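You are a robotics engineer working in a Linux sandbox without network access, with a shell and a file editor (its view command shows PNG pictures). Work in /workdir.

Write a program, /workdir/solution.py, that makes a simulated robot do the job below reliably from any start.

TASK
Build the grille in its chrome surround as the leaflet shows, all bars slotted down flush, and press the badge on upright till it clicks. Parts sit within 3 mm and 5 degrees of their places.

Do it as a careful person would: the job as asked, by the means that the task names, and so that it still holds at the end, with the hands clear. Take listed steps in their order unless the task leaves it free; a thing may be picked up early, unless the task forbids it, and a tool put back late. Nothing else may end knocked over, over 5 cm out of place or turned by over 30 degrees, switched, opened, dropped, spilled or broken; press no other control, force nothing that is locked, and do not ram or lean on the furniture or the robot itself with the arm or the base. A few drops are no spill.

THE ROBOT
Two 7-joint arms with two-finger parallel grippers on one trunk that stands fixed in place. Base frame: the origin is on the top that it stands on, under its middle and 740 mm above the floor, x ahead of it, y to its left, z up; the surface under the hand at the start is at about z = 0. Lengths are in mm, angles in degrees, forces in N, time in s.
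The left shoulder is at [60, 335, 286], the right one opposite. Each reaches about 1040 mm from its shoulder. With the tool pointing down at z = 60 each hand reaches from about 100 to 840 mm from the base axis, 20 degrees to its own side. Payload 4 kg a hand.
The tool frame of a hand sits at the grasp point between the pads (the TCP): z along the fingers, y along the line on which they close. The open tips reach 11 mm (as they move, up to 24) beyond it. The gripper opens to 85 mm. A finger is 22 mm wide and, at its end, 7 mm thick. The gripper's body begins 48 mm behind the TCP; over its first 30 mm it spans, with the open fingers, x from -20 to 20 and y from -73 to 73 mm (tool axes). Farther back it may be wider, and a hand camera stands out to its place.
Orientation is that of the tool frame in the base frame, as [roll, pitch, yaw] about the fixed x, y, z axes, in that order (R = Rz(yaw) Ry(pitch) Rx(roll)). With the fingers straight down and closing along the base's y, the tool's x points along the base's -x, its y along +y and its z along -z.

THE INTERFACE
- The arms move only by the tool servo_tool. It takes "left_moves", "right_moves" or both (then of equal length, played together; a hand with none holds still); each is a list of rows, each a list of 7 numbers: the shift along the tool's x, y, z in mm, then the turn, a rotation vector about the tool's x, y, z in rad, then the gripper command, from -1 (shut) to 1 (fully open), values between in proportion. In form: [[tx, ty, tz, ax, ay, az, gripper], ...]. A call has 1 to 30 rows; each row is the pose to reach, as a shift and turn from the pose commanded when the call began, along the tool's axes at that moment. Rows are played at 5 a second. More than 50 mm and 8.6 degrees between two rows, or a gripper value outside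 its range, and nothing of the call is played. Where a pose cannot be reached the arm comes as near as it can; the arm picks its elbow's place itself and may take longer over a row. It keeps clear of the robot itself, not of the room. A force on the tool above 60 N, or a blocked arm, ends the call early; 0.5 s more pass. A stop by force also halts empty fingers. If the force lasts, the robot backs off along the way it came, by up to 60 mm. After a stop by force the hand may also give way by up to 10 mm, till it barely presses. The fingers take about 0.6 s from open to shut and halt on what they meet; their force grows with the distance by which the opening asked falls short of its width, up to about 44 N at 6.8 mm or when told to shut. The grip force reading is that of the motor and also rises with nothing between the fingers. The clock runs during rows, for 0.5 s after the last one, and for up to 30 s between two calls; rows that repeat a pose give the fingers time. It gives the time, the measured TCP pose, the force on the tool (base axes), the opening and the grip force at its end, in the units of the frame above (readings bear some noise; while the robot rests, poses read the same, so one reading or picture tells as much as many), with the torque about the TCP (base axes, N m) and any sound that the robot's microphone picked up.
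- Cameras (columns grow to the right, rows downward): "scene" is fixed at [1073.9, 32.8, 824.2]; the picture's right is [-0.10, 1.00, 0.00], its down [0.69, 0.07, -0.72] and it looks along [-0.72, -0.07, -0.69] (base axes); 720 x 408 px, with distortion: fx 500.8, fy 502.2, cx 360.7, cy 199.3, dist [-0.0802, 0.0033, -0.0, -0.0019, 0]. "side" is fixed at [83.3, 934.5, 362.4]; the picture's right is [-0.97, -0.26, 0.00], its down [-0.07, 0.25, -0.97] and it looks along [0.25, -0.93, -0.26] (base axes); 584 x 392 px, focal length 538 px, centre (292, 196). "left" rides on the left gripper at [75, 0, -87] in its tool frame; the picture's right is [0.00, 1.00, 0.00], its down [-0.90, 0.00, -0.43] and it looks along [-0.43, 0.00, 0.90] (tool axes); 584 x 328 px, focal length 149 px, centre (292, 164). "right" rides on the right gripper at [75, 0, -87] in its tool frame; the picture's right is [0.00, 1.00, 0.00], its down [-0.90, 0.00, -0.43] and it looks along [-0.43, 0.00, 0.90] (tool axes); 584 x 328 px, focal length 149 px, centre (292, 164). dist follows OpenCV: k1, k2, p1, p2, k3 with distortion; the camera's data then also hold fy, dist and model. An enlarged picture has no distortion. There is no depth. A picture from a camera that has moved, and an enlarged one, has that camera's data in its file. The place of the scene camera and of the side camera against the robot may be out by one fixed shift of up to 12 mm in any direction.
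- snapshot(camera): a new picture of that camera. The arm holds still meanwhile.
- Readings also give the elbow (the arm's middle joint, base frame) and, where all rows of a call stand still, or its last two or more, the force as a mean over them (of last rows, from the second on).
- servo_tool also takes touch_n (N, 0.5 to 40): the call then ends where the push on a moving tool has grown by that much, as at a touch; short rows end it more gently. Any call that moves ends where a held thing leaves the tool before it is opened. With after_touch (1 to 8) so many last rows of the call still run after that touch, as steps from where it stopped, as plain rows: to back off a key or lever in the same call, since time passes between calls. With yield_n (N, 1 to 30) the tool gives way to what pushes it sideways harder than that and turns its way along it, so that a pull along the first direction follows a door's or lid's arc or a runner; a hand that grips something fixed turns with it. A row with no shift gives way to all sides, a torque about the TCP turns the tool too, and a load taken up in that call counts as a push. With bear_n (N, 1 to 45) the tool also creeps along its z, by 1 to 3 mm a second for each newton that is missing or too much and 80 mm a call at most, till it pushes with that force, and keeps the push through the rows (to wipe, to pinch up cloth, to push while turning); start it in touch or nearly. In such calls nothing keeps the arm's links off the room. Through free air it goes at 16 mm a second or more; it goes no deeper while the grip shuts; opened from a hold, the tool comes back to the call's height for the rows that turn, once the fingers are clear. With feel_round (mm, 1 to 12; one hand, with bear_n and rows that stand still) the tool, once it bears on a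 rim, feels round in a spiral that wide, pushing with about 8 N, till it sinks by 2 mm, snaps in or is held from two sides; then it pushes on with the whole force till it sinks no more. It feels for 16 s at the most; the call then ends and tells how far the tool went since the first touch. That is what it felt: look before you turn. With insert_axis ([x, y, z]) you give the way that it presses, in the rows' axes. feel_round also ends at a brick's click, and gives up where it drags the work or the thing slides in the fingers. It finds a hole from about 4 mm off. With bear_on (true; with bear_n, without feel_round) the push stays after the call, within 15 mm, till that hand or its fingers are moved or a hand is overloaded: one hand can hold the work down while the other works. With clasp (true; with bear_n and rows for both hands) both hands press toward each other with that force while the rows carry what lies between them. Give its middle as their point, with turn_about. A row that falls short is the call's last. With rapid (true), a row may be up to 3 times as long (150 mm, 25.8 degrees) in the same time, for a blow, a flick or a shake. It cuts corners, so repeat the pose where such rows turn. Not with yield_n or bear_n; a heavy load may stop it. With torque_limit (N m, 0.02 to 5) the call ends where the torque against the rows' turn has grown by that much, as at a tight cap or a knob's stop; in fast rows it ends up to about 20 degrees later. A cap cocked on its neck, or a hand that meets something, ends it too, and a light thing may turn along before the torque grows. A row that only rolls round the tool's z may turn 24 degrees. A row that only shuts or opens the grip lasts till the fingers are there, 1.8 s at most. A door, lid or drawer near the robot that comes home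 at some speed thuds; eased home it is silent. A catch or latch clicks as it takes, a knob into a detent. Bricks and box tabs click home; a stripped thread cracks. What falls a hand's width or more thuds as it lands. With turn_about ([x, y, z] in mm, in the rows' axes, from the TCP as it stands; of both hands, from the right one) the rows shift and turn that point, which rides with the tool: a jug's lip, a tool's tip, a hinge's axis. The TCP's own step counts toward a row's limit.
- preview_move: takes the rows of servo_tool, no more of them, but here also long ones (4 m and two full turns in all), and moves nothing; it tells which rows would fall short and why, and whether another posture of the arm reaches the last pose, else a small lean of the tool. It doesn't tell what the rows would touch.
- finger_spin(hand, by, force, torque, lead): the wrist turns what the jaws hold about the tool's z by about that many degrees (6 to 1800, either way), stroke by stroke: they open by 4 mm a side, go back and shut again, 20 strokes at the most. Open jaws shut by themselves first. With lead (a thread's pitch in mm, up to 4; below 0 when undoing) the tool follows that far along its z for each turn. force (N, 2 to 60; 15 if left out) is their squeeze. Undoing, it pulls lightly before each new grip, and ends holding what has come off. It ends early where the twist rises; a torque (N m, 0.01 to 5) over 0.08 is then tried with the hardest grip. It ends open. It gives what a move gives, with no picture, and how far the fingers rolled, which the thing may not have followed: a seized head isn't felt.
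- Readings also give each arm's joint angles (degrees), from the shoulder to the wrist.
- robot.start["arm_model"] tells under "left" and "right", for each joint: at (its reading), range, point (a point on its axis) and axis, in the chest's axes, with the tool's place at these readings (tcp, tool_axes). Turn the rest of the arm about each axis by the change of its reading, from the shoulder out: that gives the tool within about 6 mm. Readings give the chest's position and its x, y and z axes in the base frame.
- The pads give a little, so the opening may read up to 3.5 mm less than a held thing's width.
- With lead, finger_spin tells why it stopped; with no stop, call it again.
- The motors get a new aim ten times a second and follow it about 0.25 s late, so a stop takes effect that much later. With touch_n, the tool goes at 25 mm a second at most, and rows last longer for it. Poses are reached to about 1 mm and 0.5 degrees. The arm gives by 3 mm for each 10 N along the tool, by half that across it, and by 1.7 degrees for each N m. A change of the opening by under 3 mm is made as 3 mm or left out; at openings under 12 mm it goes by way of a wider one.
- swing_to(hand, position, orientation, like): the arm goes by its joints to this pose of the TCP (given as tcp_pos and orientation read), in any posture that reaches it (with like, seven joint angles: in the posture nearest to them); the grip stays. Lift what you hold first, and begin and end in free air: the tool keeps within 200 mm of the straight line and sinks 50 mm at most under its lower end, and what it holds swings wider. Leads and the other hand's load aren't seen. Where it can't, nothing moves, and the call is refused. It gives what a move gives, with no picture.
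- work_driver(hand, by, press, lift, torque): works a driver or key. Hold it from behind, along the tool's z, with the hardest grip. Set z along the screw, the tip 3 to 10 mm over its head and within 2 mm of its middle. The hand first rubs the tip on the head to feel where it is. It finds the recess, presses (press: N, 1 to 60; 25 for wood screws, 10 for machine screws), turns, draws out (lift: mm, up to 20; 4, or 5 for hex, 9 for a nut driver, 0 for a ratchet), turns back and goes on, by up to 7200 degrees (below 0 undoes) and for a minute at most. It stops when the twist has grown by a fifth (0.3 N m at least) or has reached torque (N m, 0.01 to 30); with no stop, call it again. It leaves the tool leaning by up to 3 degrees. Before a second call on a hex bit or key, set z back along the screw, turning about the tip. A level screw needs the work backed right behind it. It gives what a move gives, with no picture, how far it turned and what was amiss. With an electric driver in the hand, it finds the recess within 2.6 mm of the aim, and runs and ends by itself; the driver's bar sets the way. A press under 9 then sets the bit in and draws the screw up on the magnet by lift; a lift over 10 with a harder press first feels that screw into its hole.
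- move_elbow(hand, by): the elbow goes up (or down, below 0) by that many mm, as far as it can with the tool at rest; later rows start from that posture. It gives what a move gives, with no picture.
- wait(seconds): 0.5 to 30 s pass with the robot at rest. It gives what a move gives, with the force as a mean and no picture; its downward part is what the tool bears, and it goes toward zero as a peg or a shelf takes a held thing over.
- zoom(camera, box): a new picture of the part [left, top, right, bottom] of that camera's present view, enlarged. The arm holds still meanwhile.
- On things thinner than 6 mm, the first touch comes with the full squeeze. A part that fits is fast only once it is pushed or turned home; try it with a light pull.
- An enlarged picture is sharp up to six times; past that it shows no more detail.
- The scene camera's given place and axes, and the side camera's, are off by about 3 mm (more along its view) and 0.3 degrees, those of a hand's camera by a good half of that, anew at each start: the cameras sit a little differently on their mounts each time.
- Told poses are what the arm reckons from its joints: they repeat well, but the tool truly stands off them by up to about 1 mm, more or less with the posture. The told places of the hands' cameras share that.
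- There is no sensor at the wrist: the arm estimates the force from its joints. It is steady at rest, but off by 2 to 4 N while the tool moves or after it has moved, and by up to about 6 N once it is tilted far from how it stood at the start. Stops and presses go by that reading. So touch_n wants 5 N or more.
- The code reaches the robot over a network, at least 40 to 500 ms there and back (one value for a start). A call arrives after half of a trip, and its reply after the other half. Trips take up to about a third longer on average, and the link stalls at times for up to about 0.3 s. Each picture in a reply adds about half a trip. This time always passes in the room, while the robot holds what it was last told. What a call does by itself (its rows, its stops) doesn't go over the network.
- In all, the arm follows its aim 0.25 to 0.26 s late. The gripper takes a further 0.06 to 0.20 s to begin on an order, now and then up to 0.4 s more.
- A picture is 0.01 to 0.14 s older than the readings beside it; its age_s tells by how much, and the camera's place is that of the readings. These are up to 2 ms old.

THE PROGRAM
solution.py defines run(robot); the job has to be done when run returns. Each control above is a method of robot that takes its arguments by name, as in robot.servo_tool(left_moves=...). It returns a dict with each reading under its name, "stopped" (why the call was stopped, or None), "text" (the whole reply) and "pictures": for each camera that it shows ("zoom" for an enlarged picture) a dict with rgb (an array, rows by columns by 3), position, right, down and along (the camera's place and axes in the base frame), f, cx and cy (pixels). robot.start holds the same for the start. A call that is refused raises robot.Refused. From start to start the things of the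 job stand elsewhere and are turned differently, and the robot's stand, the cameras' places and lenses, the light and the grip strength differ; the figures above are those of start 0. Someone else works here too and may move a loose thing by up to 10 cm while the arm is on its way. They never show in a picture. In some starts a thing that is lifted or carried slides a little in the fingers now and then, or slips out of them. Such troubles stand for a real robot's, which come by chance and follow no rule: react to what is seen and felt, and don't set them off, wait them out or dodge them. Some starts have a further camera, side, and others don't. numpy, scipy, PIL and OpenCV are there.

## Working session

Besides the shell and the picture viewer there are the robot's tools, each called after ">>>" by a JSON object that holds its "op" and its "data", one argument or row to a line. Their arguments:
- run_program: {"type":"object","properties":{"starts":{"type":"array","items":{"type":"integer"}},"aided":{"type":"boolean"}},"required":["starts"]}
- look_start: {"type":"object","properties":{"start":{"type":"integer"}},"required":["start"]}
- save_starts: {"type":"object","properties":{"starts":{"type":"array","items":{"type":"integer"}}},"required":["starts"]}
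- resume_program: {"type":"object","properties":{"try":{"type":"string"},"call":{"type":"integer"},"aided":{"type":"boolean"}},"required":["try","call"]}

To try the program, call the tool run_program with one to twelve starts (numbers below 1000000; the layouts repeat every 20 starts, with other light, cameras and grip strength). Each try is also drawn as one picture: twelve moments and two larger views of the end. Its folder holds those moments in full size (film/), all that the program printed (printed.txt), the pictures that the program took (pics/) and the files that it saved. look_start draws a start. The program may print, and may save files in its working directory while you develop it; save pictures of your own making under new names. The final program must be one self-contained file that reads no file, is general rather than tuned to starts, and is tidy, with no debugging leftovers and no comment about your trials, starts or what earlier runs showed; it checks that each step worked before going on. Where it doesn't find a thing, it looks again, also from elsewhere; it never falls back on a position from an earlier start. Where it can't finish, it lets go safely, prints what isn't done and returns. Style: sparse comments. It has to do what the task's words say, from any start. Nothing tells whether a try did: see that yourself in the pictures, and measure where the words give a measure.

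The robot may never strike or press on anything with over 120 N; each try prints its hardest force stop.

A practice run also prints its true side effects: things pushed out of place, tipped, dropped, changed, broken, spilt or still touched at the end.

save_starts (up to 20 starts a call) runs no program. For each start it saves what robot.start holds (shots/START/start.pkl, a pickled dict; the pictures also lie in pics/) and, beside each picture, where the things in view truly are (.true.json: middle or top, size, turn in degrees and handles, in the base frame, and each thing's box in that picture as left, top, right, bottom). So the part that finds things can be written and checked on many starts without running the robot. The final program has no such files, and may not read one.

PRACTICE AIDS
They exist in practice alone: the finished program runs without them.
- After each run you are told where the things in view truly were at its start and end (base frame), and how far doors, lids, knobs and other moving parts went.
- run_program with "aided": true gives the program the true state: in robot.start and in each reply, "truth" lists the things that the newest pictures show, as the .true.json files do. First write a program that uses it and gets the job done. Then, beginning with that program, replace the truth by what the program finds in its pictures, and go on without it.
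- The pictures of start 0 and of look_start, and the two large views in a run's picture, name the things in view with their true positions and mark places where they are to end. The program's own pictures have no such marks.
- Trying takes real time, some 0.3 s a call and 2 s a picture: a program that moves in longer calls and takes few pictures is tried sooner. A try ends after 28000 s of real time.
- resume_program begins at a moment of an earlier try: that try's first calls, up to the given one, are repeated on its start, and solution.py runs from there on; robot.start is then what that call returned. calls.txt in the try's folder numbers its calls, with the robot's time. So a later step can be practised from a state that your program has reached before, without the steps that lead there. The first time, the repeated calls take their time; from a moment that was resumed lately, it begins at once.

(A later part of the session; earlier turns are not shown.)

```bash
cd /workdir; cat dev/see.py
```

```text
# The kit. The board's frame has x toward the badge's socket and y along the long bars.
BAR_HEIGHT = 24.0
BAR_THICKNESS = 3.0
RACK_TOP = 32.0
COMB_TOP = 18.0
FLOOR = 16.0
SCREW_TOP = 15.0
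BOARD = np.array([107.0, 223.0])
OVAL = (80.0, 200.0)
SCREWS = np.array([[-1, -1], [-1, 1], [1, -1], [1, 1]]) * [96.0, 213.0]
SOCKET = (96.0, 0.0, 49.5)
# Length, x, y and yaw of each bar, in the leaflet's order.
PLACES = ([(length, x, 0, 90) for length, x in ((386, -18), (386, 18), (286, -54), (286, 54))]
          + [(length, 0, y * side, 0) for length, y in ((157, 22), (149, 66), (131, 110), (99, 154)) for side in (1, -1)])
LENGTHS = np.array([99, 131, 149, 157, 286, 386])


class Plan:
    """A view redrawn from above on the level plane z; columns run along x, rows along y."""

    def __init__(self, view, z, centre, half, pitch):
        half = np.broadcast_to(half, 2)
        self.xs = centre[0] + np.arange(-half[0], half[0], pitch)
        self.ys = centre[1] + np.arange(-half[1], half[1], pitch)
        self.z, self.pitch = z, pitch
        self.points = grid(z * Z, X, self.xs, Y, self.ys)
        self.seen = view.shows(self.points)
        self.rgb = view.sample(self.points)

    def point(self, column, row):
        return np.array([self.xs[0] + column * self.pitch, self.ys[0] + row * self.pitch, self.z])

    def balanced(self):
        """Colours in units of the bench's grey."""
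        rgb = self.rgb[self.seen][::7]
        grey = rgb[np.ptp(rgb, axis=1) < 0.3 * rgb.max(1)]
        grey = grey[grey.sum(1) <= np.percentile(grey.sum(1), 70)] if len(grey) > 50 else rgb
        return self.rgb / np.maximum(np.median(grey, axis=0), 10)


def warmth(rgb):
    return (rgb[..., 0] - rgb[..., 2]) / (rgb.sum(-1) + 0.1 * rgb.mean())


def wood_mask(plan):
    rgb = cv2.GaussianBlur(plan.balanced(), (0, 0), 1.0)
    return plan.seen & (warmth(rgb) > 0.13) & (rgb[..., 1] > 1.15 * rgb[..., 2])


class Board:
    def __init__(self, x, y, yaw):
        self.centre, self.yaw = np.array([x, y, 0.0]), yaw

    def point(self, x, y, z):
        return self.centre + turn(Z, self.yaw) @ [x, y, z]

    def local(self, points):
        return (np.asarray(points) - self.centre) @ turn(Z, self.yaw)

    def screws(self):
        return np.array([self.point(x, y, SCREW_TOP) for x, y in SCREWS])

    def covers(self, points, margin=0.0):
        return np.all(np.abs(self.local(points)[..., :2]) < BOARD + margin, axis=-1)


def find_board(view):
    """Match the wooden rim round the oval against the wood in the view."""
    plan = Plan(view, FLOOR, [380, 0], [380, 700], 3.0)
    wood = wood_mask(plan).astype(np.float32)
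    span = np.arange(-90, 91) * plan.pitch
    cells = grid(0 * Z, X, span, Y, span)
    best = (0.0, None)
    for yaw in np.arange(-88.0, 90.0, 2.0):
        u, v = np.moveaxis(np.abs(cells @ turn(Z, yaw))[..., :2], -1, 0)
        rim = (u < BOARD[0]) & (v < BOARD[1]) & (np.hypot(u / 96, v / 218) > 1)
        bare = (np.hypot(u / 80, v / 200) < 1) | ((np.maximum(u - BOARD[0], v - BOARD[1]) // 12) == 0)
        match = cv2.filter2D(wood, -1, (rim.astype(np.float32) - bare) / np.float32(rim.sum()),
                             borderType=cv2.BORDER_CONSTANT)
        _, score, _, place = cv2.minMaxLoc(match)
        if score > best[0]:
            best = (score, Board(*plan.point(*place)[:2], yaw))
    return best[1] if best[0] > 0.5 else None


def find_screw(view, guess, reach=14.0):
    """The pixel of a grey screw head on wood near the guess."""
    if not view.shows(guess, 25):
        return None
    plan = Plan(view, guess[2], guess, reach + 8, 0.25)
    warm = warmth(plan.rgb)
    radius = np.hypot(*np.mgrid[-28:29, -28:29]) * plan.pitch
    head, wood = radius < 3.2, (radius > 5.5) & (radius < 7)
    mean = [cv2.filter2D(warm, -1, (k / k.sum()).astype(np.float32)) for k in (head, wood)]
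    spread = np.sqrt(np.abs(cv2.filter2D(warm ** 2, -1, (wood / wood.sum()).astype(np.float32)) - mean[1] ** 2))
    score = (mean[1] - mean[0] - 2 * spread)[30:-30, 30:-30]
    if score.max() < 0.07:
        return None
    row, column = np.add(np.unravel_index(score.argmax(), score.shape), 30)
    rows, columns = np.indices(warm.shape)
    for _ in range(3):
        radius = np.hypot(columns - column, rows - row) * plan.pitch
        low, high = np.median(warm[radius < 2.5]), np.median(warm[(radius > 5.5) & (radius < 7)])
        weight = np.clip(2 * (high - warm) / (high - low) - 0.5, 0, 1) * (radius < 6)
        column, row = (weight * columns).sum() / weight.sum(), (weight * rows).sum() / weight.sum()
    size = np.sqrt(weight.sum() / np.pi) * plan.pitch
    return view.project(plan.point(column, row)) if 3.0 < size < 5.6 else None


class Bar:
    """A bar standing on edge, given by the middle of its top."""

    def __init__(self, top, yaw, length):
        self.top, self.yaw, self.length = np.asarray(top, float), wrap(yaw, 180), length

    def centre(self):
        return self.top - BAR_HEIGHT / 2 * Z

    def kind(self):
        return int(LENGTHS[np.abs(LENGTHS - self.length).argmin()])

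    def ends(self, extra=0.0):
        return self.top + np.outer([-1, 1], heading(self.yaw)) * (self.length / 2 + extra)

    def is_at(self, other):
        s, t, _ = np.abs((self.ends() - other.top) @ turn(Z, other.yaw)).T
        return t.max() < 5 and np.abs(s - other.length / 2).max() < 12


def find_bars(view, z=RACK_TOP):
    """Thin, straight, bright lines. Gives each with a flag: are both its ends in view?"""
    plan = Plan(view, z, view.position - [120, 0, 0], [380, 520], 1.0)
    grey = plan.balanced().min(-1)
    xx, yy, xy = (ndimage.gaussian_filter(grey, 1.5, order=o) for o in ((0, 2), (2, 0), (1, 1)))
    ridge = 2.25 * (np.hypot((xx - yy) / 2, xy) - (xx + yy) / 2)
    level = ndimage.gaussian_filter(grey, 1.0)
    ground = cv2.morphologyEx(level, cv2.MORPH_OPEN, np.ones((13, 13), np.uint8))
    inside = ndimage.binary_erosion(plan.seen, iterations=4)
    mask = inside & (ridge > 0.12) & (ridge > 0.6 * ndimage.maximum_filter(ridge, 3)) & (level > 1.35 * ground) & (ground < 1.9)
    points, strength = plan.points[mask][:, :2], ridge[mask]
    direction = np.degrees(0.5 * np.arctan2(2 * xy, xx - yy))[mask]
    votes = np.zeros((180, 1800))
    for angle in range(180):
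        near = np.abs(wrap(direction - angle, 180)) < 12
        offset = points[near] @ heading(angle + 90)[:2]
        votes[angle] = np.bincount(np.clip(offset + 900.5, 0, 1799).astype(int), np.minimum(strength[near], 0.5), 1800)
    votes = ndimage.uniform_filter1d(votes, 3, axis=1)
    peaks = np.argwhere((votes == ndimage.maximum_filter(votes, (3, 5))) & (votes > 4))
    free, bars = np.ones(len(points), bool), []
    for angle, offset in sorted(peaks.tolist(), key=lambda peak: -votes[tuple(peak)])[:150]:
        along, middle = heading(angle)[:2], (offset - 900) * heading(angle + 90)[:2]
        run = None
        for _ in range(3):
            across = (points - middle) @ [-along[1], along[0]]
            near = np.flatnonzero(free & (np.abs(across) < 2) & (np.abs(wrap(direction - bearing(along), 180)) < 25))
            near = near[np.argsort(points[near] @ along)]
            run = max(np.split(near, np.flatnonzero(np.diff(points[near] @ along) > 13) + 1), key=len)
            if len(run) < 40:
                break
            middle = np.average(points[run], axis=0, weights=strength[run] ** 2)
            along = np.linalg.svd((points[run] - middle) * strength[run, None], full_matrices=False)[2][0]
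        if len(run) < 40:
            continue
        s = (points[run] - middle) @ along
        bar = Bar(at_height(middle + along * (s.max() + s.min()) / 2, z), bearing(along), np.ptp(s))
        if bar.length > 50 and len(np.unique(s.astype(int))) > 0.7 * bar.length:
            free &= (np.abs((points - middle) @ [-along[1], along[0]]) > 9) | (np.abs((points - bar.top[:2]) @ along) > bar.length / 2 + 6)
            bars.append((bar, bool(view.shows(bar.ends(12), 4).all())))
    return bars


def edge(s, values, level):
    """Where a profile that starts above the level first falls through it."""
    below = np.flatnonzero(values < level)
    if len(below) == 0 or below[0] == 0:
        return None
    i = below[0]
    return s[i - 1] + (s[i] - s[i - 1]) * (values[i - 1] - level) / (values[i - 1] - values[i])


def trace_top(view, origin, along, first, last, reach=8.0):
    """Points on the middle of a bar's bright top, between two distances along a guessed line."""
    across = np.cross(Z, along)
    s, t = np.arange(first, last, 0.5), np.arange(-reach - 5, reach + 5.01, 0.1)
    points = grid(origin, across, t, along, s)
    grey = view.sample(points).min(-1)
    grey[~view.shows(points).all(1)] = 0
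    found = []
    for k in range(0, len(s) - 5, 6):
        profile = grey[k:k + 6].mean(0)
        core = ndimage.uniform_filter1d(profile, 25)
        score = core[40:-40] - np.maximum(core[:-80], core[80:])
        i = score.argmax() + 40
        if score.max() > 0.15 * core[i] + 4:
            sides = [edge(t[i::d], profile[i::d], (core[i] + profile[i::d][:45].min()) / 2) for d in (-1, 1)]
            if None not in sides and 1.8 < sides[1] - sides[0] < 5.5:
                found.append(origin + s[k:k + 6].mean() * along + np.mean(sides) * across)
    return found


def fit_line(points, along):
    """A level line through the points, stray ones left out: a point on it and its direction."""
    points = np.array(points)
    if len(points) < 4:
        return None
    middle, across = np.median(points, axis=0), np.cross(Z, along)
    s, t = (points - middle) @ along, (points - middle) @ across
    i, j = np.triu_indices(len(s), 1)
    far = np.abs(s[i] - s[j]) > 0.25 * np.ptp(s)
    slope = np.median((t[i] - t[j])[far] / (s[i] - s[j])[far])
    good = np.abs(t - slope * s - np.median(t - slope * s)) < 0.5
    if good.sum() < max(4, 0.5 * len(s)):
        return None
    slope, offset = np.polyfit(s[good], t[good], 1)
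    return middle + offset * across, (along + slope * across) / np.hypot(1, slope)


def off_line(view, origin, along, first, last):
    """How far a bar's top appears left of a stretch of a line, at its two ends; infinite if it is not seen there."""
    points = trace_top(view, origin, along, first, last, reach=4.0)
    line = fit_line(points, along)
    if line is None or len(points) < 0.4 * (last - first) / 3:
        return np.full(2, np.inf)
    return np.array([np.cross(origin + s * along - line[0], line[1])[2] for s in (first, last)])


def find_end(view, guess, outward, reach=14.0):
    """How far beyond the guess the bright top ends."""
    s = np.arange(-reach - 8, reach + 8, 0.1)
    points = grid(guess, np.cross(Z, outward), np.linspace(-0.8, 0.8, 5), outward, s)
    profile = view.sample(points).min(-1).mean(1)
    mean = ndimage.uniform_filter1d(profile, 40)
    drop = (mean[:-60] - mean[60:]) * view.shows(points[:, 2])[60:] * view.shows(points[:, 2])[:-60]
    i = drop[20:-20].argmax() + 50
    high, low = mean[i - 30], mean[i + 30]
    if high < 1.25 * low + 4:
        return None
    return edge(s[i - 30:], profile[i - 30:], (high + low) / 2)


def measure_bar(views, guess):
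    """Refine a bar from views that hold its first and its last end."""
    along, half = heading(guess.yaw), guess.length / 2
    span = min(half, 90)
    line = fit_line(trace_top(views[0], guess.top, along, 6 - half, span - half)
                    + trace_top(views[-1], guess.top, along, half - span, half - 6), along)
    if line is None:
        return None
    along = line[1]
    middle = line[0] + along * ((guess.top - line[0]) @ along)
    back, ahead = (find_end(view, middle + d * half * along, d * along) for view, d in ((views[0], -1), (views[-1], 1)))
    if back is None or ahead is None:
        return None
    return Bar(middle + along * (ahead - back) / 2, bearing(along), guess.length + back + ahead)


def calibrate(sightings, board):
    """The camera's trim and the board's place that best explain sightings of the screws."""
    def misfit(x):
        screws = Board(*x[6:9]).screws() + x[9] * Z
        errors = []
        for picture, index, pixel in sightings:
            view = View(picture, x[:6])
            errors += list((view.project(screws[index]) - pixel) * np.linalg.norm(screws[index] - view.position) / view.f)
        return np.r_[np.array(errors) / 0.2, x[:3] / 2, x[3:6] / 0.17, x[9] / 0.5]

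    fit = least_squares(misfit, np.r_[np.zeros(6), board.centre[:2], board.yaw, 0], loss="soft_l1")
    return fit.x[:6], Board(*fit.x[6:9]), 0.2 * np.abs(fit.fun[:-7]).max()


class Leaflet:
    """The leaflet on its easel as a wedge; foot is the middle of its lower edge, yaw points behind it."""
    WIDTH, HEIGHT, DEPTH, LEAN = 420.0, 265.0, 195.0, np.radians(30)

    def __init__(self, foot, yaw):
        self.foot, self.yaw = foot, yaw

    def distance(self, points):
        u, v, z = np.moveaxis((points - self.foot) @ turn(Z, self.yaw), -1, 0)
        front = z * np.sin(self.LEAN) - u * np.cos(self.LEAN)
        return np.maximum.reduce([front, np.abs(v) - self.WIDTH / 2, z - self.HEIGHT, u - self.DEPTH])

    def hides(self, view, point):
        behind = view.position + (point - view.position) * view.position[2] / (view.position[2] - point[2])
        return self.distance(np.linspace(behind, view.position, 80)).min() < 8


def find_leaflet(view):
    """The lower edge of a large white sheet."""
    plan = Plan(view, 0.0, view.position, [220, 480], 2.0)
    light = plan.rgb.mean(-1) * plan.seen
    outlines = []
    for share in (0.75, 0.85, 0.65):
        white = (light > share * np.percentile(light[plan.seen], 93)).astype(np.uint8)
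        white = cv2.morphologyEx(cv2.morphologyEx(white, cv2.MORPH_CLOSE, np.ones((3, 3))), cv2.MORPH_OPEN, np.ones((4, 4)))
        outlines += cv2.findContours(white, cv2.RETR_EXTERNAL, cv2.CHAIN_APPROX_SIMPLE)[0]
    for outline in outlines:
        corners = np.array([plan.point(*c) for c in cv2.approxPolyDP(cv2.convexHull(outline), 3, True)[:, 0]])
        if len(corners) < 3 or cv2.contourArea(outline) * plan.pitch ** 2 < 8000:
            continue
        for a, b in zip(corners, np.roll(corners, 1, axis=0)):
            behind = np.cross(Z, b - a)
            behind *= np.sign(behind @ (corners.mean(0) - a))
            if abs(np.linalg.norm(b - a) - Leaflet.WIDTH) < 30 and behind @ (a + b) > 0 and view.shows([a, b], 5).all():
                return Leaflet((a + b) / 2 - 5 * unit(behind), bearing(behind))
    return None


def merge_bars(sightings):
    """Join sightings of the same bar; one that was seen whole counts as it is."""
    bars = []
    for bar, whole in sorted(sightings, key=lambda s: (not s[1], -s[0].length)):
        for i, (known, complete) in enumerate(bars):
            s, t = ((bar.ends() - known.top) @ turn(Z, known.yaw))[:, :2].T
            if np.abs(t).max() < 9 and s.min() < known.length / 2 - 10 and s.max() > 10 - known.length / 2:
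                if not complete:
                    low, high = min(s.min(), -known.length / 2), max(s.max(), known.length / 2)
                    bars[i] = (Bar(known.top + heading(known.yaw) * (low + high) / 2, known.yaw, high - low), False)
                break
        else:
            bars.append((bar, whole))
    return [bar for bar, _ in bars if abs(bar.length - bar.kind()) < 16]


class Stray:
    """A bar in any pose. The columns of axes run along it, through it and toward its top edge."""

    def __init__(self, centre, axes, length):
        self.centre, self.axes, self.length = centre, axes, length
        self.standing = axes[2, 2] > 0.9


def find_lying(view, length):
    """Bright strips as wide and as long as a bar on its side; each with its score."""
    span, found = np.arange(-460, 461, 2.0), []
    for z in (3.0, 21.0, 43.0):
        plan = Plan(view, z, view.position - [60, 0, 0], 462, 2.0)
        light = np.log(np.where(plan.seen, plan.rgb.min(-1), 255) + 10).astype(np.float32)
        light = cv2.GaussianBlur(light, (0, 0), 0.5)
        seen = plan.seen.astype(np.float32)
        for yaw in range(0, 180, 2):
            turned = cv2.getRotationMatrix2D((231, 231), yaw, 1)
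            image = cv2.warpAffine(light, turned, light.shape, borderValue=6)
            inner, outer = (cv2.erode(image, np.ones((rows, 1), np.uint8)) for rows in (7, 5))
            strip = np.clip(inner - np.maximum(np.roll(outer, 9, 0), np.roll(outer, -9, 0)), 0, 0.5)
            strip *= cv2.warpAffine(seen, turned, light.shape)
            whole, beyond = cv2.blur(strip, (length // 2, 3)), cv2.blur(strip, (10, 3))
            score = 2 * whole - sum(np.roll(beyond, d * (length // 4 + 7), 1) for d in (-1, 1)) / 2
            for _ in range(3):
                _, best, _, (column, row) = cv2.minMaxLoc(score)
                score[max(row - 8, 0):row + 9] = 0
                top = plan.point(*(cv2.invertAffineTransform(turned) @ [column, row, 1]))
                found.append((best, Bar(top, yaw, length)))
    bars = []
    for score, bar in sorted(found, key=lambda f: -f[0]):
        if score > 0.3 and all(np.linalg.norm(view.project(bar.top) - view.project(other.top)) > 15 for _, other in bars):
            bars.append((score, bar))
    return bars


def fit_stray(views, guess, length, standing):
    """The pose at which the outline of the bar's bright upper side stands out best in all views."""
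    width = BAR_THICKNESS if standing else BAR_HEIGHT
    s, t = np.linspace(-0.5, 0.5, 24) * (length - 6), np.linspace(-0.3, 0.3, 6) * width
    rim = np.array([(a, d * width / 2, 0) for d in (-1, 1) for a in s] + [(d * length / 2, b, 0) for d in (-1, 1) for b in t])
    outward = np.repeat([-Y, Y, -X, X], [len(s), len(s), len(t), len(t)], axis=0)
    lights = [np.log(view.rgb.min(-1).astype(np.float32) + 10) for view in views]
    sight = (guess.top - views[0].position) / (guess.top - views[0].position)[2]
    base = turn(Z, guess.yaw)

    def poses(x):
        axes = base @ Rotation.from_rotvec(x[:, 3:] / [width / 2, length / 2, length / 2]).as_matrix()
        return guess.top + x[:, :2] @ base.T[:2] + x[:, 2:3] * sight, axes

    def read(view, light, centres, axes, points):
        uv = (view.project(centres[:, None] + points @ axes.transpose(0, 2, 1)) - 0.5).astype(np.float32)
        return cv2.remap(light, uv[..., 0], uv[..., 1], cv2.INTER_LINEAR, borderMode=cv2.BORDER_REPLICATE)

    def contrast(x, gap):
        centres, axes = poses(x)
        steps = []
        for view, light in zip(views, lights):
            light = cv2.GaussianBlur(light, (0, 0), 0.4 * min(gap, width / 2) * view.f / np.linalg.norm(guess.top - view.position))
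            inside, outside = (read(view, light, centres, axes, rim + d * outward) for d in (-min(gap, width / 2), gap))
            steps.append(np.tanh((inside - outside) / 0.6))
        return np.mean(steps, axis=0)

    random = np.random.default_rng(0)
    spread = np.array([8, 1, 14, 0.01, 8, 1.5] if standing else [8, 3, 10, 3, 8, 3], float)
    x = random.normal(0, spread, (12000, 6))
    for gap in np.geomspace(4, 1, 16):
        best = x[np.argsort(-contrast(x, gap).mean(1))[:80]]
        x = np.vstack([best, best[random.integers(80, size=2000)] + 0.6 * random.multivariate_normal(np.zeros(6), np.cov(best.T), 2000)])
    (centre,), (axes,) = pose = poses(best[:1])
    if abs(best[0, 3]) < 2.5:
        axes = turn(axes[:, 0], angle_about(axes[:, 0], axes[:, 2], Z)) @ axes
    steps = contrast(best[:1], 1.5)[0]
    quality = [steps[outward @ d > 0].mean() for d in (X, -X, Y, -Y)]
    if standing:
        stray = Stray(centre - BAR_HEIGHT / 2 * axes[:, 2], axes, length)
    else:
        lines = [np.linspace([4 - length / 2, 8 * d, 0], [length / 2 - 4, 8 * d, 0], length) for d in (-1, 1)]
        dips = [np.mean([np.mean(ndimage.median_filter(v, 25) - v) for v in (read(view, light, *pose, line)[0] for view, light in zip(views, lights))])
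                for line in lines]
        up = axes[:, 1] * np.sign(dips[1] - dips[0]) * (1 if length > 200 else -1)
        stray = Stray(centre - 1.5 * axes[:, 2], np.column_stack([axes[:, 0], np.cross(up, axes[:, 0]), up]), length)
    stray.quality = quality
    return stray


class Badge:
    """centre is the middle of the face; the columns of axes are the peaks' way, its left, and the face's normal."""
    RADIUS, THICKNESS, HEIGHT, TIPPED = 17.5, 13.0, 23.0, 38.7

    def __init__(self, centre, axes):
        self.centre, self.axes = centre, axes
        self.normal, self.peaks = axes[:, 2], bearing(axes[:, 0])
        self.tilt = float(np.degrees(np.arccos(np.clip(self.normal[2], -1, 1))))

    def at_rest(self, view):
        """The same, with the height and tilt that it must have if it rests on the bench."""
        for tilt, z in ((0.0, self.HEIGHT), (self.TIPPED, 20.8)):
            if abs(self.tilt - tilt) < 6 and abs(self.centre[2] - z) < 4:
                sight = self.centre - view.position
                return Badge(self.centre + sight * (z - self.centre[2]) / sight[2],
                             turn(unit(np.cross(Z, self.normal)), tilt - self.tilt) @ self.axes)
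        return self


def badge_face(span):
    """The light parts of the face on a square grid: mountain, underline and ring."""
    fine = np.arange(-200, 201) / 10
    face = (np.abs(np.hypot(*np.meshgrid(fine, fine)) - 12.9) < 0.6).astype(np.float32) * 0.8
    for outline in ([(6.4, 2.4), (0.1, -1.5), (3.2, -3.8), (-5.7, -9.5), (-5.7, 9.5)],
                    [(-7.7, -8.1), (-9.0, -8.1), (-9.0, 8.1), (-7.7, 8.1)]):
        cv2.fillPoly(face, [np.round(np.array(outline) * 10 + 200).astype(np.int32)], 1.0)
    index = np.round(span * 10 + 200).astype(int)
    return ndimage.gaussian_filter(face, 6)[np.ix_(index, index)]


def standard(values):
    return (values - values.mean()) / (values.std() + 1e-6)


def red_mask(plan):
    r, g, b = np.moveaxis(plan.balanced(), -1, 0)
    return plan.seen & (r > 1.7 * g) & (r > 1.7 * b) & (g < 1.3 * b + 0.1) & (r > 0.6)


def find_red(view, z=15.0):
    """Places of red spots of about the badge's size, the largest first."""
    plan = Plan(view, z, view.position - [120, 0, 0], [380, 520], 1.5)
    red = red_mask(plan)
    labels, count = ndimage.label(ndimage.binary_closing(red, iterations=4))
    spots = [(np.count_nonzero(red & (labels == k + 1)) * plan.pitch ** 2, box) for k, box in enumerate(ndimage.find_objects(labels))]
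    return [plan.point((box[1].start + box[1].stop) / 2, (box[0].start + box[0].stop) / 2)
            for area, box in sorted(spots, key=lambda spot: -spot[0])
            if area > 80 and max(s.stop - s.start for s in box) * plan.pitch < 75]


def triangulate(views, points):
    """Where the lines of sight from the views through the points meet."""
    sights = [unit(point - view.position) for view, point in zip(views, points)]
    across = [np.eye(3) - np.outer(sight, sight) for sight in sights]
    return np.linalg.solve(sum(across), sum(m @ view.position for m, view in zip(across, views)))


def bare_bench(view):
    """Points of the bench, and how far each is from anything that is not bare bench."""
    plan = Plan(view, 0.0, view.position - [20, 0, 0], [260, 360], 2.0)
    rgb = cv2.GaussianBlur(plan.balanced(), (0, 0), 1.0)
    bare = plan.seen & (np.abs(warmth(rgb)) < 0.09) & (rgb.max(-1) < 1.6)
    return plan, ndimage.distance_transform_edt(np.pad(bare, 1))[1:-1, 1:-1] * plan.pitch


def fit_badge(views, guess, normals=None):
    """The pose at which the face's pattern best matches the views; None if it does not match."""
    span, wide = np.arange(-15, 15.1, 0.5), np.arange(-35, 35.1, 0.5)
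    face, radius = badge_face(span), np.hypot(*np.meshgrid(span, span))
    inside = radius < 14.5
    ring = standard(np.exp(-((radius - 12.9) / 0.9) ** 2)[(radius > 11) & (radius < 15)])
    kernel = np.zeros(radius.shape, np.float32)
    kernel[(radius > 11) & (radius < 15)] = ring / len(ring)
    flat = grid(np.zeros(3), X, span, Y, span)[inside]
    pattern = standard(face[inside])
    greens = [ndimage.gaussian_filter(v.rgb[..., 1].astype(float), 0.4 * v.f / np.linalg.norm(guess - v.position)) for v in views]

    def misfit(centre, axes, count=len(views)):
        points = centre + flat @ axes.T
        return np.concatenate([standard(ndimage.map_coordinates(green, (view.project(points) - 0.5).T[::-1], order=1, mode="nearest"))
                               - pattern for view, green in zip(views[:count], greens)])

    def start(normal):
        axes = Rotation.align_vectors([normal], [Z])[0].as_matrix()
        points = grid(guess, axes[:, 0], wide, axes[:, 1], wide)
        rgb = views[0].sample(points)
        match = cv2.filter2D(rgb[..., 1] / (rgb[..., 0] + 20), -1, kernel)
        centre = points[np.unravel_index(match.argmax(), match.shape)]
        turned = [axes @ turn(Z, angle) for angle in range(0, 360, 10)]
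        return min(((np.mean(misfit(centre, a, 1) ** 2), centre, a) for a in turned), key=lambda found: found[0])

    def refine(_, centre, axes):
        sight = unit(centre - views[0].position)
        centre = min((centre + sight * d for d in np.arange(-16, 16.1, 1)), key=lambda c: np.mean(misfit(c, axes) ** 2))
        fit = least_squares(lambda x: np.r_[misfit(centre + x[:3], axes @ Rotation.from_rotvec(x[3:] / 15).as_matrix()), x],
                            np.zeros(6), max_nfev=25)
        return np.mean(fit.fun ** 2), Badge(centre + fit.x[:3], axes @ Rotation.from_rotvec(fit.x[3:] / 15).as_matrix())

    if normals is None:
        normals = [Z] + [turn(Z, a) @ turn(Y, Badge.TIPPED) @ Z for a in range(0, 360, 20)]
    starts = sorted((start(n) for n in normals if n @ unit(views[0].position - guess) > 0.2), key=lambda found: found[0])
    error, badge = min((refine(*found) for found in starts[:4]), key=lambda found: found[0])
    badge.error = error
    return badge if error < 0.6 else None
```

```bash
cd /workdir; sed -n 1,400p dev/job.py
```

```text
# Outline of the hand in its own frame, for keeping it clear of things.
HAND = np.array([[x, y, z] for xs, half, zs in (((-11, 11), 25, (TIP,)), ((-20, 20), 73, (-48,)),
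                                                ((89,), 14, (-73, -101)), ((-70, 85), 45, (-140, -170)),
                                                ((-45, 45), 45, (-230, -300)))
                 for x in xs for y in (-half, half) for z in zs], float)
CORNERS = np.vstack([np.eye(3), -np.eye(3)])
AHEAD = attitude(180)
HIGH = 325.0
CARRY = 68.0


class Hold:
    """A thing in a hand, given by the tool's place and axes in the thing's own frame."""

    def __init__(self, arm, place, axes, opening):
        self.arm, self.place, self.axes, self.opening = arm, place, axes, opening

    def tool(self, centre, axes):
        return centre + axes @ self.place, axes @ self.axes

    def thing(self):
        axes = self.arm.R @ self.axes.T
        return self.arm.p - axes @ self.place, axes

    def in_tool(self, points):
        return (points - self.place) @ self.axes

    def as_seen(self, centre, axes):
        return Hold(self.arm, (self.arm.p - centre) @ axes, axes.T @ self.arm.R, self.opening)


def tip(opening):
    """How far the fingertips reach beyond the grasp point."""
    return float(np.interp(opening, [20, 35, 50, 85], [TIP, 23.0, 21.0, 11.0]))


def face_hold(arm, pitch=0.0, along=0.0, depth=18.0, flip=0, opening=22.0):
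    """A bar held by its faces from above, the camera looking along it."""
    axes = attitude(flip, pitch)
    tips = np.array([along, 0, BAR_HEIGHT / 2 - depth + 11 * abs(axes[2, 0])])
    return Hold(arm, tips - TIP * axes[:, 2], axes, opening)


def edge_hold(arm, stray, pitch, along, flip):
    """A bar that lies on its side held across its width."""
    lying = turn(X, -90 * np.sign(stray.axes[2, 1]))
    axes = attitude(flip, pitch)
    tips = np.array([along, 0, 11 * abs(axes[2, 0]) - BAR_THICKNESS / 2])
    return Hold(arm, lying @ (tips - TIP * axes[:, 2]), lying @ axes, 31.0)


def finger_room(p, R, opening, clutter):
    """How far the nearest point of the clutter stays from the open fingers and the space between them."""
    x, y, z = ((clutter - p) @ R).T
    beyond = z - tip(opening)
    aside = np.abs(y) - opening / 2 - np.where(beyond > -6, 7, 14)
    return np.maximum.reduce([np.abs(x) - 11, aside, 4 * (beyond + 2)]).min(initial=20.0)


def outline(length):
    return grid(np.zeros(3), X, np.linspace(-0.5, 0.5, 11) * length, Z, [-BAR_HEIGHT / 2, BAR_HEIGHT / 2]).reshape(-1, 3)


class Bench:
    """The two arms at the bench: what stands where, and how to get about."""

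    def __init__(self, robot):
        self.arms = self.left, self.right = Arm(robot, "left"), Arm(robot, "right")
        self.board = self.leaflet = None
        self.boards, self.bars, self.seated, self.snags, self.working = {}, [], [], [], []

    def other(self, arm):
        return self.right if arm is self.left else self.left

    def nearer_arm(self, p):
        return self.left if p[1] > self.board.centre[1] else self.right

    def clearance(self, places, axes, body=HAND):
        """The least room that points of the tool have over these poses."""
        points = np.reshape(places, (-1, 1, 3)) + body @ np.reshape(axes, (-1, 3, 3)).transpose(0, 2, 1)
        gaps = [np.linalg.norm(points[..., :2] - post, axis=-1) - 60
                for post in ((0, 0), self.left.shoulder[:2], self.right.shoulder[:2])]
        return np.min(gaps + ([self.leaflet.distance(points)] if self.leaflet else []))

    def path_clearance(self, arm, path, body=HAND):
        return min(self.clearance(*arm.course(a, b, np.linspace(0, 1, 14)), body) for a, b in zip(path, path[1:]))

    def roomy(self, arm, p, R, margin=20.0):
        """Can the hand come to this pose along its own axis?"""
        poses = [p, p - 50 * R[:, 2]]
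        return all(arm.reaches(q, R) for q in poses) and self.clearance(poses, [R, R]) > margin

    def glide(self, arm, p, R):
        """Take the empty hand to a pose: up, across and down, over the leaflet if need be."""
        for z in (max(arm.p[2], p[2], 110), max(arm.p[2], p[2], HIGH)):
            if self.board and self.path_clearance(arm, [(at_height(arm.p, z), arm.R), (at_height(p, z), R)]) > 30:
                break
        if z > arm.p[2] + 5:
            arm.go(at_height(arm.aim, z))
        if z > p[2] + 5:
            arm.go(at_height(p, z), R)
        arm.go(p, R)

    def travel(self, arm, p, R=AHEAD):
        """The same, with the other arm out of the way."""
        if self.other(arm) in self.working:
            self.park(self.other(arm))
        self.working = [arm]
        self.glide(arm, p, R)

    def park(self, arm):
        p = np.array([380, 520 * arm.side, HIGH])
        self.glide(arm, p, AHEAD)
        self.working = [other for other in self.working if other is not arm]
        if np.abs(arm.joints[[2, 4]]).max() > 20:
            arm.swing(p + 40 * Z, AHEAD)

    def ease(self, arm):
        """Bring the elbow back up when it has wandered."""
        if np.abs(arm.joints[[2, 4]]).max() > 50:
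            self.park(arm)

    def carry(self, hold, centre, axes, load):
        """Carry a load (points in its own frame) low, by the shortest roomy way."""
        arm = hold.arm
        body, start, goal = np.vstack([HAND, hold.in_tool(load)]), (arm.aim, arm.aim_axes), hold.tool(centre, axes)
        turns = arm.course(start, goal, np.linspace(0, 1, 5))[1]
        vias = [(np.array([x, y, max(start[0][2], goal[0][2])]), R) for x in self.board.centre[0] + np.arange(-60, 121, 30)
                for y in np.linspace(start[0][1], goal[0][1], 5) for R in turns]
        paths = [[start, goal]] + [[start, via, goal] for via in vias if arm.reaches(*via)]
        paths.append([start] + [(at_height(p, HIGH), R) for p, R in (start, goal)] + [goal])

        def cost(path):
            length = sum(np.hypot(np.linalg.norm(b[0] - a[0]), 80 * np.linalg.norm(b[1] - a[1])) for a, b in zip(path, path[1:]))
            return length + 40 * max(0, 45 - self.path_clearance(arm, path, body))

        for pose in (paths[0] if self.path_clearance(arm, paths[0], body) > 40 else min(paths, key=cost))[1:]:
            arm.go(*pose, step=25)

    def last_place(self):
        return self.working[0].p if self.working else self.board.centre

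    def let_go(self, trouble):
        """Lower whatever is still held until it rests, let go of it and take the hands away."""
        print("Trouble:", trouble)
        note("TROUBLE", trouble)
        for arm in self.working[::-1]:
            with suppress(Trouble):
                if arm.held:
                    arm.feel(at_height(arm.aim, 20), step=4, force=8)
                    arm.open(arm.held + 14)
            with suppress(Trouble):
                arm.move(at_height(arm.aim, max(arm.aim[2], 115)), step=15)
                self.ease(arm)

    def overview(self, arm, x, y):
        p = np.array([x, y, HIGH])
        while not arm.reaches(p, AHEAD):
            p = p + 10 * unit([420, 100 * arm.side, HIGH] - p)
        self.travel(arm, p)
        return arm.look([at_height(p + dx * X, RACK_TOP) for dx in (-220, 230)])

    def close_view(self, arm, p, points):
        """A picture of these points from the hand at p, or from as near to there as it safely gets."""
        while self.clearance(p, AHEAD) < 25 or not arm.reaches(p, AHEAD):
            p = p + 10 * unit([400, 100 * arm.side, HIGH + 50] - p)
        self.travel(arm, p)
        return arm.look(points)

    def hidden(self, view, point):
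        return self.leaflet is not None and self.leaflet.hides(view, point)

    def locate(self):
        for arm in self.arms:
            arm.go(at_height(arm.p, max(arm.p[2], HIGH)))
        for arm in self.arms:
            self.park(arm)
        for arm, x, y in ((self.right, 330, -50), (self.left, 420, 150), (self.right, 420, -250)):
            board = find_board(self.overview(arm, x, y))
            if board:
                break
        else:
            raise Trouble("the surround was not found")
        for ahead, aside in ((150, 0), (130, -80), (130, 80), (200, 0)):
            self.leaflet = self.leaflet or find_leaflet(self.overview(self.right, *board.point(ahead, aside, 0)[:2]))
        self.board = board
        note("leaflet", self.leaflet and (self.leaflet.foot, self.leaflet.yaw))

    def calibrate(self, arm):
        """Find the hand camera's trim and the board's place, as this arm reckons it, from the board's screws."""
        board, sightings = self.board, []
        for x, y, z, yaw in ((-30, 0, 170, 180), (0, -95, 170, 90), (0, 245, 170, 90), (0, -115, 70, 90)):
            self.travel(arm, board.point(x, y * arm.side, z), attitude(board.yaw + yaw * arm.side))
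            camera = arm.p + arm.R @ MOUNT
            for index, screw in enumerate(board.screws()):
                if yaw == 180 or np.linalg.norm((screw - camera)[:2]) < 200:
                    view = arm.look(screw)
                    pixel = find_screw(view, screw)
                    if pixel is not None:
                        sightings.append((view.picture, index, pixel))
        if len(sightings) < 6:
            raise Trouble("the board's screws were not found")
        arm.trim, self.boards[arm], error = calibrate(sightings, board)
        self.board = self.boards[arm]
        note("cal", arm.name, len(sightings), arm.trim, self.board.centre, round(self.board.yaw, 2), round(error, 2))

    def survey(self, arm):
        """List the bars that stand in racks on this arm's side."""
        sightings = []
        for x in (300, 550):
            view = self.overview(arm, x, self.board.centre[1] + 350 * arm.side)
            sightings += [(bar, whole) for bar, whole in find_bars(view)
                          if not self.board.covers(bar.top, 5) and not self.hidden(view, bar.top)]
        found = [bar for bar in merge_bars(sightings) if self.nearer_arm(bar.top) is arm]
        self.bars = found + [bar for bar in self.bars if self.nearer_arm(bar.top) is not arm]
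        note("survey", arm.name, [(b.kind(), round(b.length), b.top[:2].round().tolist()) for b in found])

    def clutter(self, view, near):
        """Points on the tops of the things round a place."""
        plan = Plan(view, 12.0, near, 260, 2.0)
        x, y, _ = np.moveaxis(self.board.local(plan.points), -1, 0)
        ring = (np.hypot(x / OVAL[0], y / OVAL[1]) > 1) & (np.hypot(x / (OVAL[0] + 12), y / (OVAL[1] + 12)) < 1)
        socket = (np.abs(x - SOCKET[0]) < 13) & (np.abs(y) < 17)
        wood = ndimage.binary_opening(wood_mask(plan) & ~red_mask(plan), np.ones((3, 3)))
        tops = np.select([socket, ring, self.board.covers(plan.points), self.board.covers(plan.points, 4), wood],
                         [SOCKET[2], 42.0, SCREW_TOP, 0.0, COMB_TOP], 0.0)
        lines = [np.linspace(*bar.ends(), bar.kind() // 2) + d * heading(bar.yaw + 90)
                 for bar in self.bars + self.seated for d in (-1.5, 1.5)]
        return np.vstack([np.column_stack([plan.points[tops > 0][:, :2], tops[tops > 0]])] + lines + self.snags)

    def bare_spots(self, arm, near, length, room):
        """Places (centre, yaw) with this much bare bench round a line of that length, the nearest first."""
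        for aside in (0, 170, -170):
            plan, free = bare_bench(self.overview(arm, max(near[0] - 55, 280), near[1] + aside * arm.side))
            for bar in self.bars:
                s, t, _ = np.moveaxis(np.abs((plan.points - bar.top) @ turn(Z, bar.yaw)), -1, 0)
                free[(s < bar.length / 2 + room) & (t < room)] = 0
            free[self.board.covers(plan.points, room) | (plan.points[..., 0] < 150)] = 0
            centres, spots = plan.points[::5, ::5][free[::5, ::5] > room], []
            for yaw in range(0, 180, 15) if length else [0]:
                lines = centres[:, None] + np.linspace(-0.5, 0.5, 21)[:, None] * length * heading(yaw)
                index = ((lines - plan.point(0, 0))[..., 1::-1] / plan.pitch).transpose(2, 0, 1)
                clear = ndimage.map_coordinates(free, index, order=0).min(1, initial=np.inf) > room
                spots += [(centre, yaw) for centre in centres[clear]]
            spots = [spot for spot in spots if self.roomy(arm, spot[0] + 40 * Z, self.facing(arm, *spot)[1] @ DOWN, 40)]
            if spots:
                return sorted(spots, key=lambda spot: np.linalg.norm(spot[0] - near))
        raise Trouble("no room was found on the bench")

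    def facing(self, arm, centre, yaw):
        """Centre and axes of a standing bar, the way round that suits the arm."""
        return centre, turn(Z, min((yaw, yaw + 180), key=lambda a: abs(arm.twist(centre, attitude(a)))))

    def set_down(self, hold, poses, load):
        """Stand the held thing on the bench at the first of these poses that the hand reaches, and let go."""
        arm, tried = hold.arm, []
        for centre, axes in poses:
            p, R = hold.tool(centre, axes)
            if all(np.linalg.norm(centre - other) > 60 for other in tried) and self.roomy(arm, p, R, 30):
                tried.append(centre)
                self.carry(hold, centre + 65 * Z, axes, load)
                arm.go(p + 30 * Z, R, step=10)
                touched = arm.feel(p + 8 * Z, step=5) or arm.feel(p - 12 * Z, step=1.5, force=8)
                note("set down", touched, centre, arm.p - p, arm.force)
                if touched and arm.p[2] < p[2] + 11:
                    arm.open(arm.held + 14)
                    arm.go(arm.aim - 45 * R[:, 2], step=10)
                    return centre, axes
                arm.go(p + 65 * Z, R, step=10)
        raise Trouble("no place was found to set a part down")

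    def reach_for(self, hold, p, R, slack, beyond=0.0):
        """Bring the open fingers to a pose, or a little beyond it by feel; False if they meet something before."""
        arm = hold.arm
        arm.open(hold.opening)
        self.travel(arm, p - 45 * R[:, 2], R)
        arm.go(p - 30 * R[:, 2], R, step=10)
        if not arm.feel(p - 4 * R[:, 2], step=4):
            arm.feel(p + beyond * R[:, 2], step=1.2, force=7)
        note("reach", (arm.p - p) @ R)
        if (p - arm.p) @ R[:, 2] < slack:
            return True
        self.snags.append(arm.p + np.array([[0, d * (hold.opening / 2 + 5), tip(hold.opening)] for d in (-1, 1)]) @ R.T)
        self.back_off(arm)
        return False

    def back_off(self, arm, opening=None):
        if opening:
            arm.open(opening)
        arm.go(arm.aim - 50 * arm.R[:, 2], step=12)

    def drag(self, arm, tips, R, shift):
        """Press the shut fingertips lightly on a thing and draw it along."""
        p = tips - TIP * R[:, 2]
        arm.open(0.0)
        self.travel(arm, p + 45 * Z, R)
        arm.go(p + 25 * Z, R, step=10)
        if arm.feel(p + 5 * Z, step=4) or arm.feel(p - 8 * Z, step=1.2, force=7):
            arm.move(arm.aim - 2.5 * Z, step=1, free=False)
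            arm.move(arm.aim + shift, step=3, touch_n=20, free=False)
        note("drag", tips, shift, arm.p - p, arm.force)
        self.back_off(arm)


class Strays:
    """Gets a bar that has fallen standing on the bench again."""

    def __init__(self, bench):
        self.bench = bench

    def sightings(self, view, length, near):
        """Guesses (bar, standing) in a view, the likeliest first."""
        bench = self.bench
        guesses = [(score, bar, False) for score, bar in find_lying(view, length) if score > 0.6]
        for bar, whole in find_bars(view):
            if whole and abs(bar.length / length - 1) < 0.13 and not any(bar.is_at(other) for other in bench.seated):
                known = any(bar.is_at(other) for other in bench.bars)
                guesses.append((0.3 if known else 0.9 - abs(bar.length / length - 1), bar, True))
        guesses.sort(key=lambda guess: np.linalg.norm((guess[1].top - near)[:2]) / 1000 - guess[0])
        return [guess[1:] for guess in guesses if not bench.hidden(view, guess[1].top)]

    def measure(self, guess, length, standing):
        bench, across = self.bench, heading(guess.yaw + 90)
        arm = bench.nearer_arm(guess.top)
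        points = np.vstack([guess.ends(30) + d * 45 * across for d in (-1, 1)])
        above = at_height(guess.top - 45 * X, 230 if length < 200 else 300)
        views = [bench.close_view(arm, above + d * 110 * across, points) for d in (-1, 1, 0)][::-1]
        stray = fit_stray(views, guess, length, standing)
        note("stray", standing, stray.centre, round(bearing(stray.axes[:, 0])), stray.axes[2], np.array(stray.quality), true_bars(arm.robot, length))
        return (stray, views[0]) if min(stray.quality) > 0.2 and np.mean(stray.quality) > 0.62 else None

    def find(self, length, near):
        bench = self.bench
        stations = [near - 20 * X] + [bench.board.point(x, y, 0) for y in (0, -350, 350) for x in (-30, 200)]
        for station in stations:
            view = bench.overview(bench.nearer_arm(station), max(station[0], 280), station[1])
            for guess, standing in self.sightings(view, length, near)[:3]:
                found = self.measure(guess, length, standing)
                if found:
                    return found
        raise Trouble(f"a {length} mm bar was not found")

    def partner(self, hold, length):
        """The other hand's hold for taking over a bar that is held across its width."""
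        along = hold.place[0] + TIP * hold.axes[0, 2]
        options = [along + d * (52 + max(0, -100 * d * hold.axes[0, 2])) for d in (-1, 1)]
        along = min(options, key=abs)
        return face_hold(self.bench.other(hold.arm), along=along, depth=16.0) if abs(along) < length / 2 - 6 else None

    def best_hold(self, stray, clutter, pitches=(0, -6, 6, -12, 12, -18, 18)):
        """The hold with the most merit, and the room that it leaves."""
        bench, best = self.bench, (-np.inf, None, -np.inf)
        clutter = clutter[np.abs((clutter - stray.centre) @ np.cross(Z, stray.axes[:, 0])) < 50]
        for along, pitch, flip, arm in product(np.linspace(-1, 1, 21) * (stray.length / 2 - 8), pitches, (0, 180), bench.arms):
            if stray.standing:
                holds = [face_hold(arm, pitch, along, depth, flip, opening) for depth, opening in ((14, 16), (8, 12))]
            else:
                holds = [edge_hold(arm, stray, pitch, along, flip)]
            for rank, hold in enumerate(holds):
                p, R = hold.tool(stray.centre, stray.axes)
                merit = -abs(along) / 25 - abs(pitch) / 2 - 3 * rank - abs(arm.twist(p, R)) / 60 - (arm is not bench.nearer_arm(p))
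                if merit + 18 > best[0] and (stray.standing or self.partner(hold, stray.length)) and bench.roomy(arm, p, R):
                    room = finger_room(p, R, hold.opening, clutter)
                    merit += 3 * min(room, 6) - 30 * (room < 0.5)
                    best = max(best, (merit, hold, room), key=lambda option: option[0])
        return best

    def free(self, stray, clutter):
        """Draw a hemmed-in bar toward where it can be held."""
        along, across = (heading(bearing(stray.axes[:, 0]) + d) for d in (0, 90))
        upper = stray.axes[:, 2] * BAR_HEIGHT / 2 if stray.standing else BAR_THICKNESS / 2 * Z
        lying = stray if not stray.standing else Stray(stray.centre - 0.87 * upper, stray.axes @ turn(X, 90), stray.length)
        shifts = [a * along + b * across for a in (0, -25, 25, -50, 50) for b in (0, -7, 7, -14, 14, -28, 28)][1:]
        options = []
        for shift in shifts:
            s, t, z = ((clutter - lying.centre - shift) @ np.column_stack([along, across, Z])).T
            rise = z - s * stray.axes[2, 0]
            overlap = np.count_nonzero((np.abs(s) < stray.length / 2) & (np.abs(t) < 10) & (rise > 3))
            merit = self.best_hold(Stray(lying.centre + shift, lying.axes, stray.length), clutter, (0, -12, 12))[0]
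            options.append((merit - overlap - np.linalg.norm(shift) / 15, shift))
        shift = max(options, key=lambda option: option[0])[1]
        contacts = []
        for s, t, pitch, yaw, arm in product(np.linspace(-0.4, 0.4, 9) * stray.length, (0, -8, 8), (0, -10, 10, -20, 20), (0, 180), self.bench.arms):
            tips, R = stray.centre + upper + s * stray.axes[:, 0] + t * across * (not stray.standing), attitude(bearing(along) + yaw, pitch)
            if self.bench.roomy(arm, tips - TIP * R[:, 2], R):
                room = min(finger_room(tips + d * shift - TIP * R[:, 2], R, 0, clutter) for d in (0, 1))
                contacts.append((3 * min(room, 3) - abs(s) / 10 - abs(t) / 4 - abs(pitch) / 4 - abs(arm.twist(tips, R)) / 60, arm, tips, R))
        if not contacts:
            raise Trouble("a bar lies out of reach")
        self.bench.drag(*max(contacts, key=lambda option: option[0])[1:], shift)

    def hand_over(self, hold, length):
        """Both hands lean toward each other, so that the second one gets the bar by its faces."""
        bench, giver, taken = self.bench, hold.arm, self.partner(hold, length)
        taker, load, options = taken.arm, outline(length), []
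        for x, z, yaw, flip in product((300, 340, 380, 420, 460), (130, 190), (0, -15, 15), (0, 180)):
            axes = turn(Z, yaw) @ turn(X, 45 * giver.side) @ turn(Z, flip)
            centre = np.array([x, 0.0, z]) - hold.place[0] / 2 * axes[:, 0]
```

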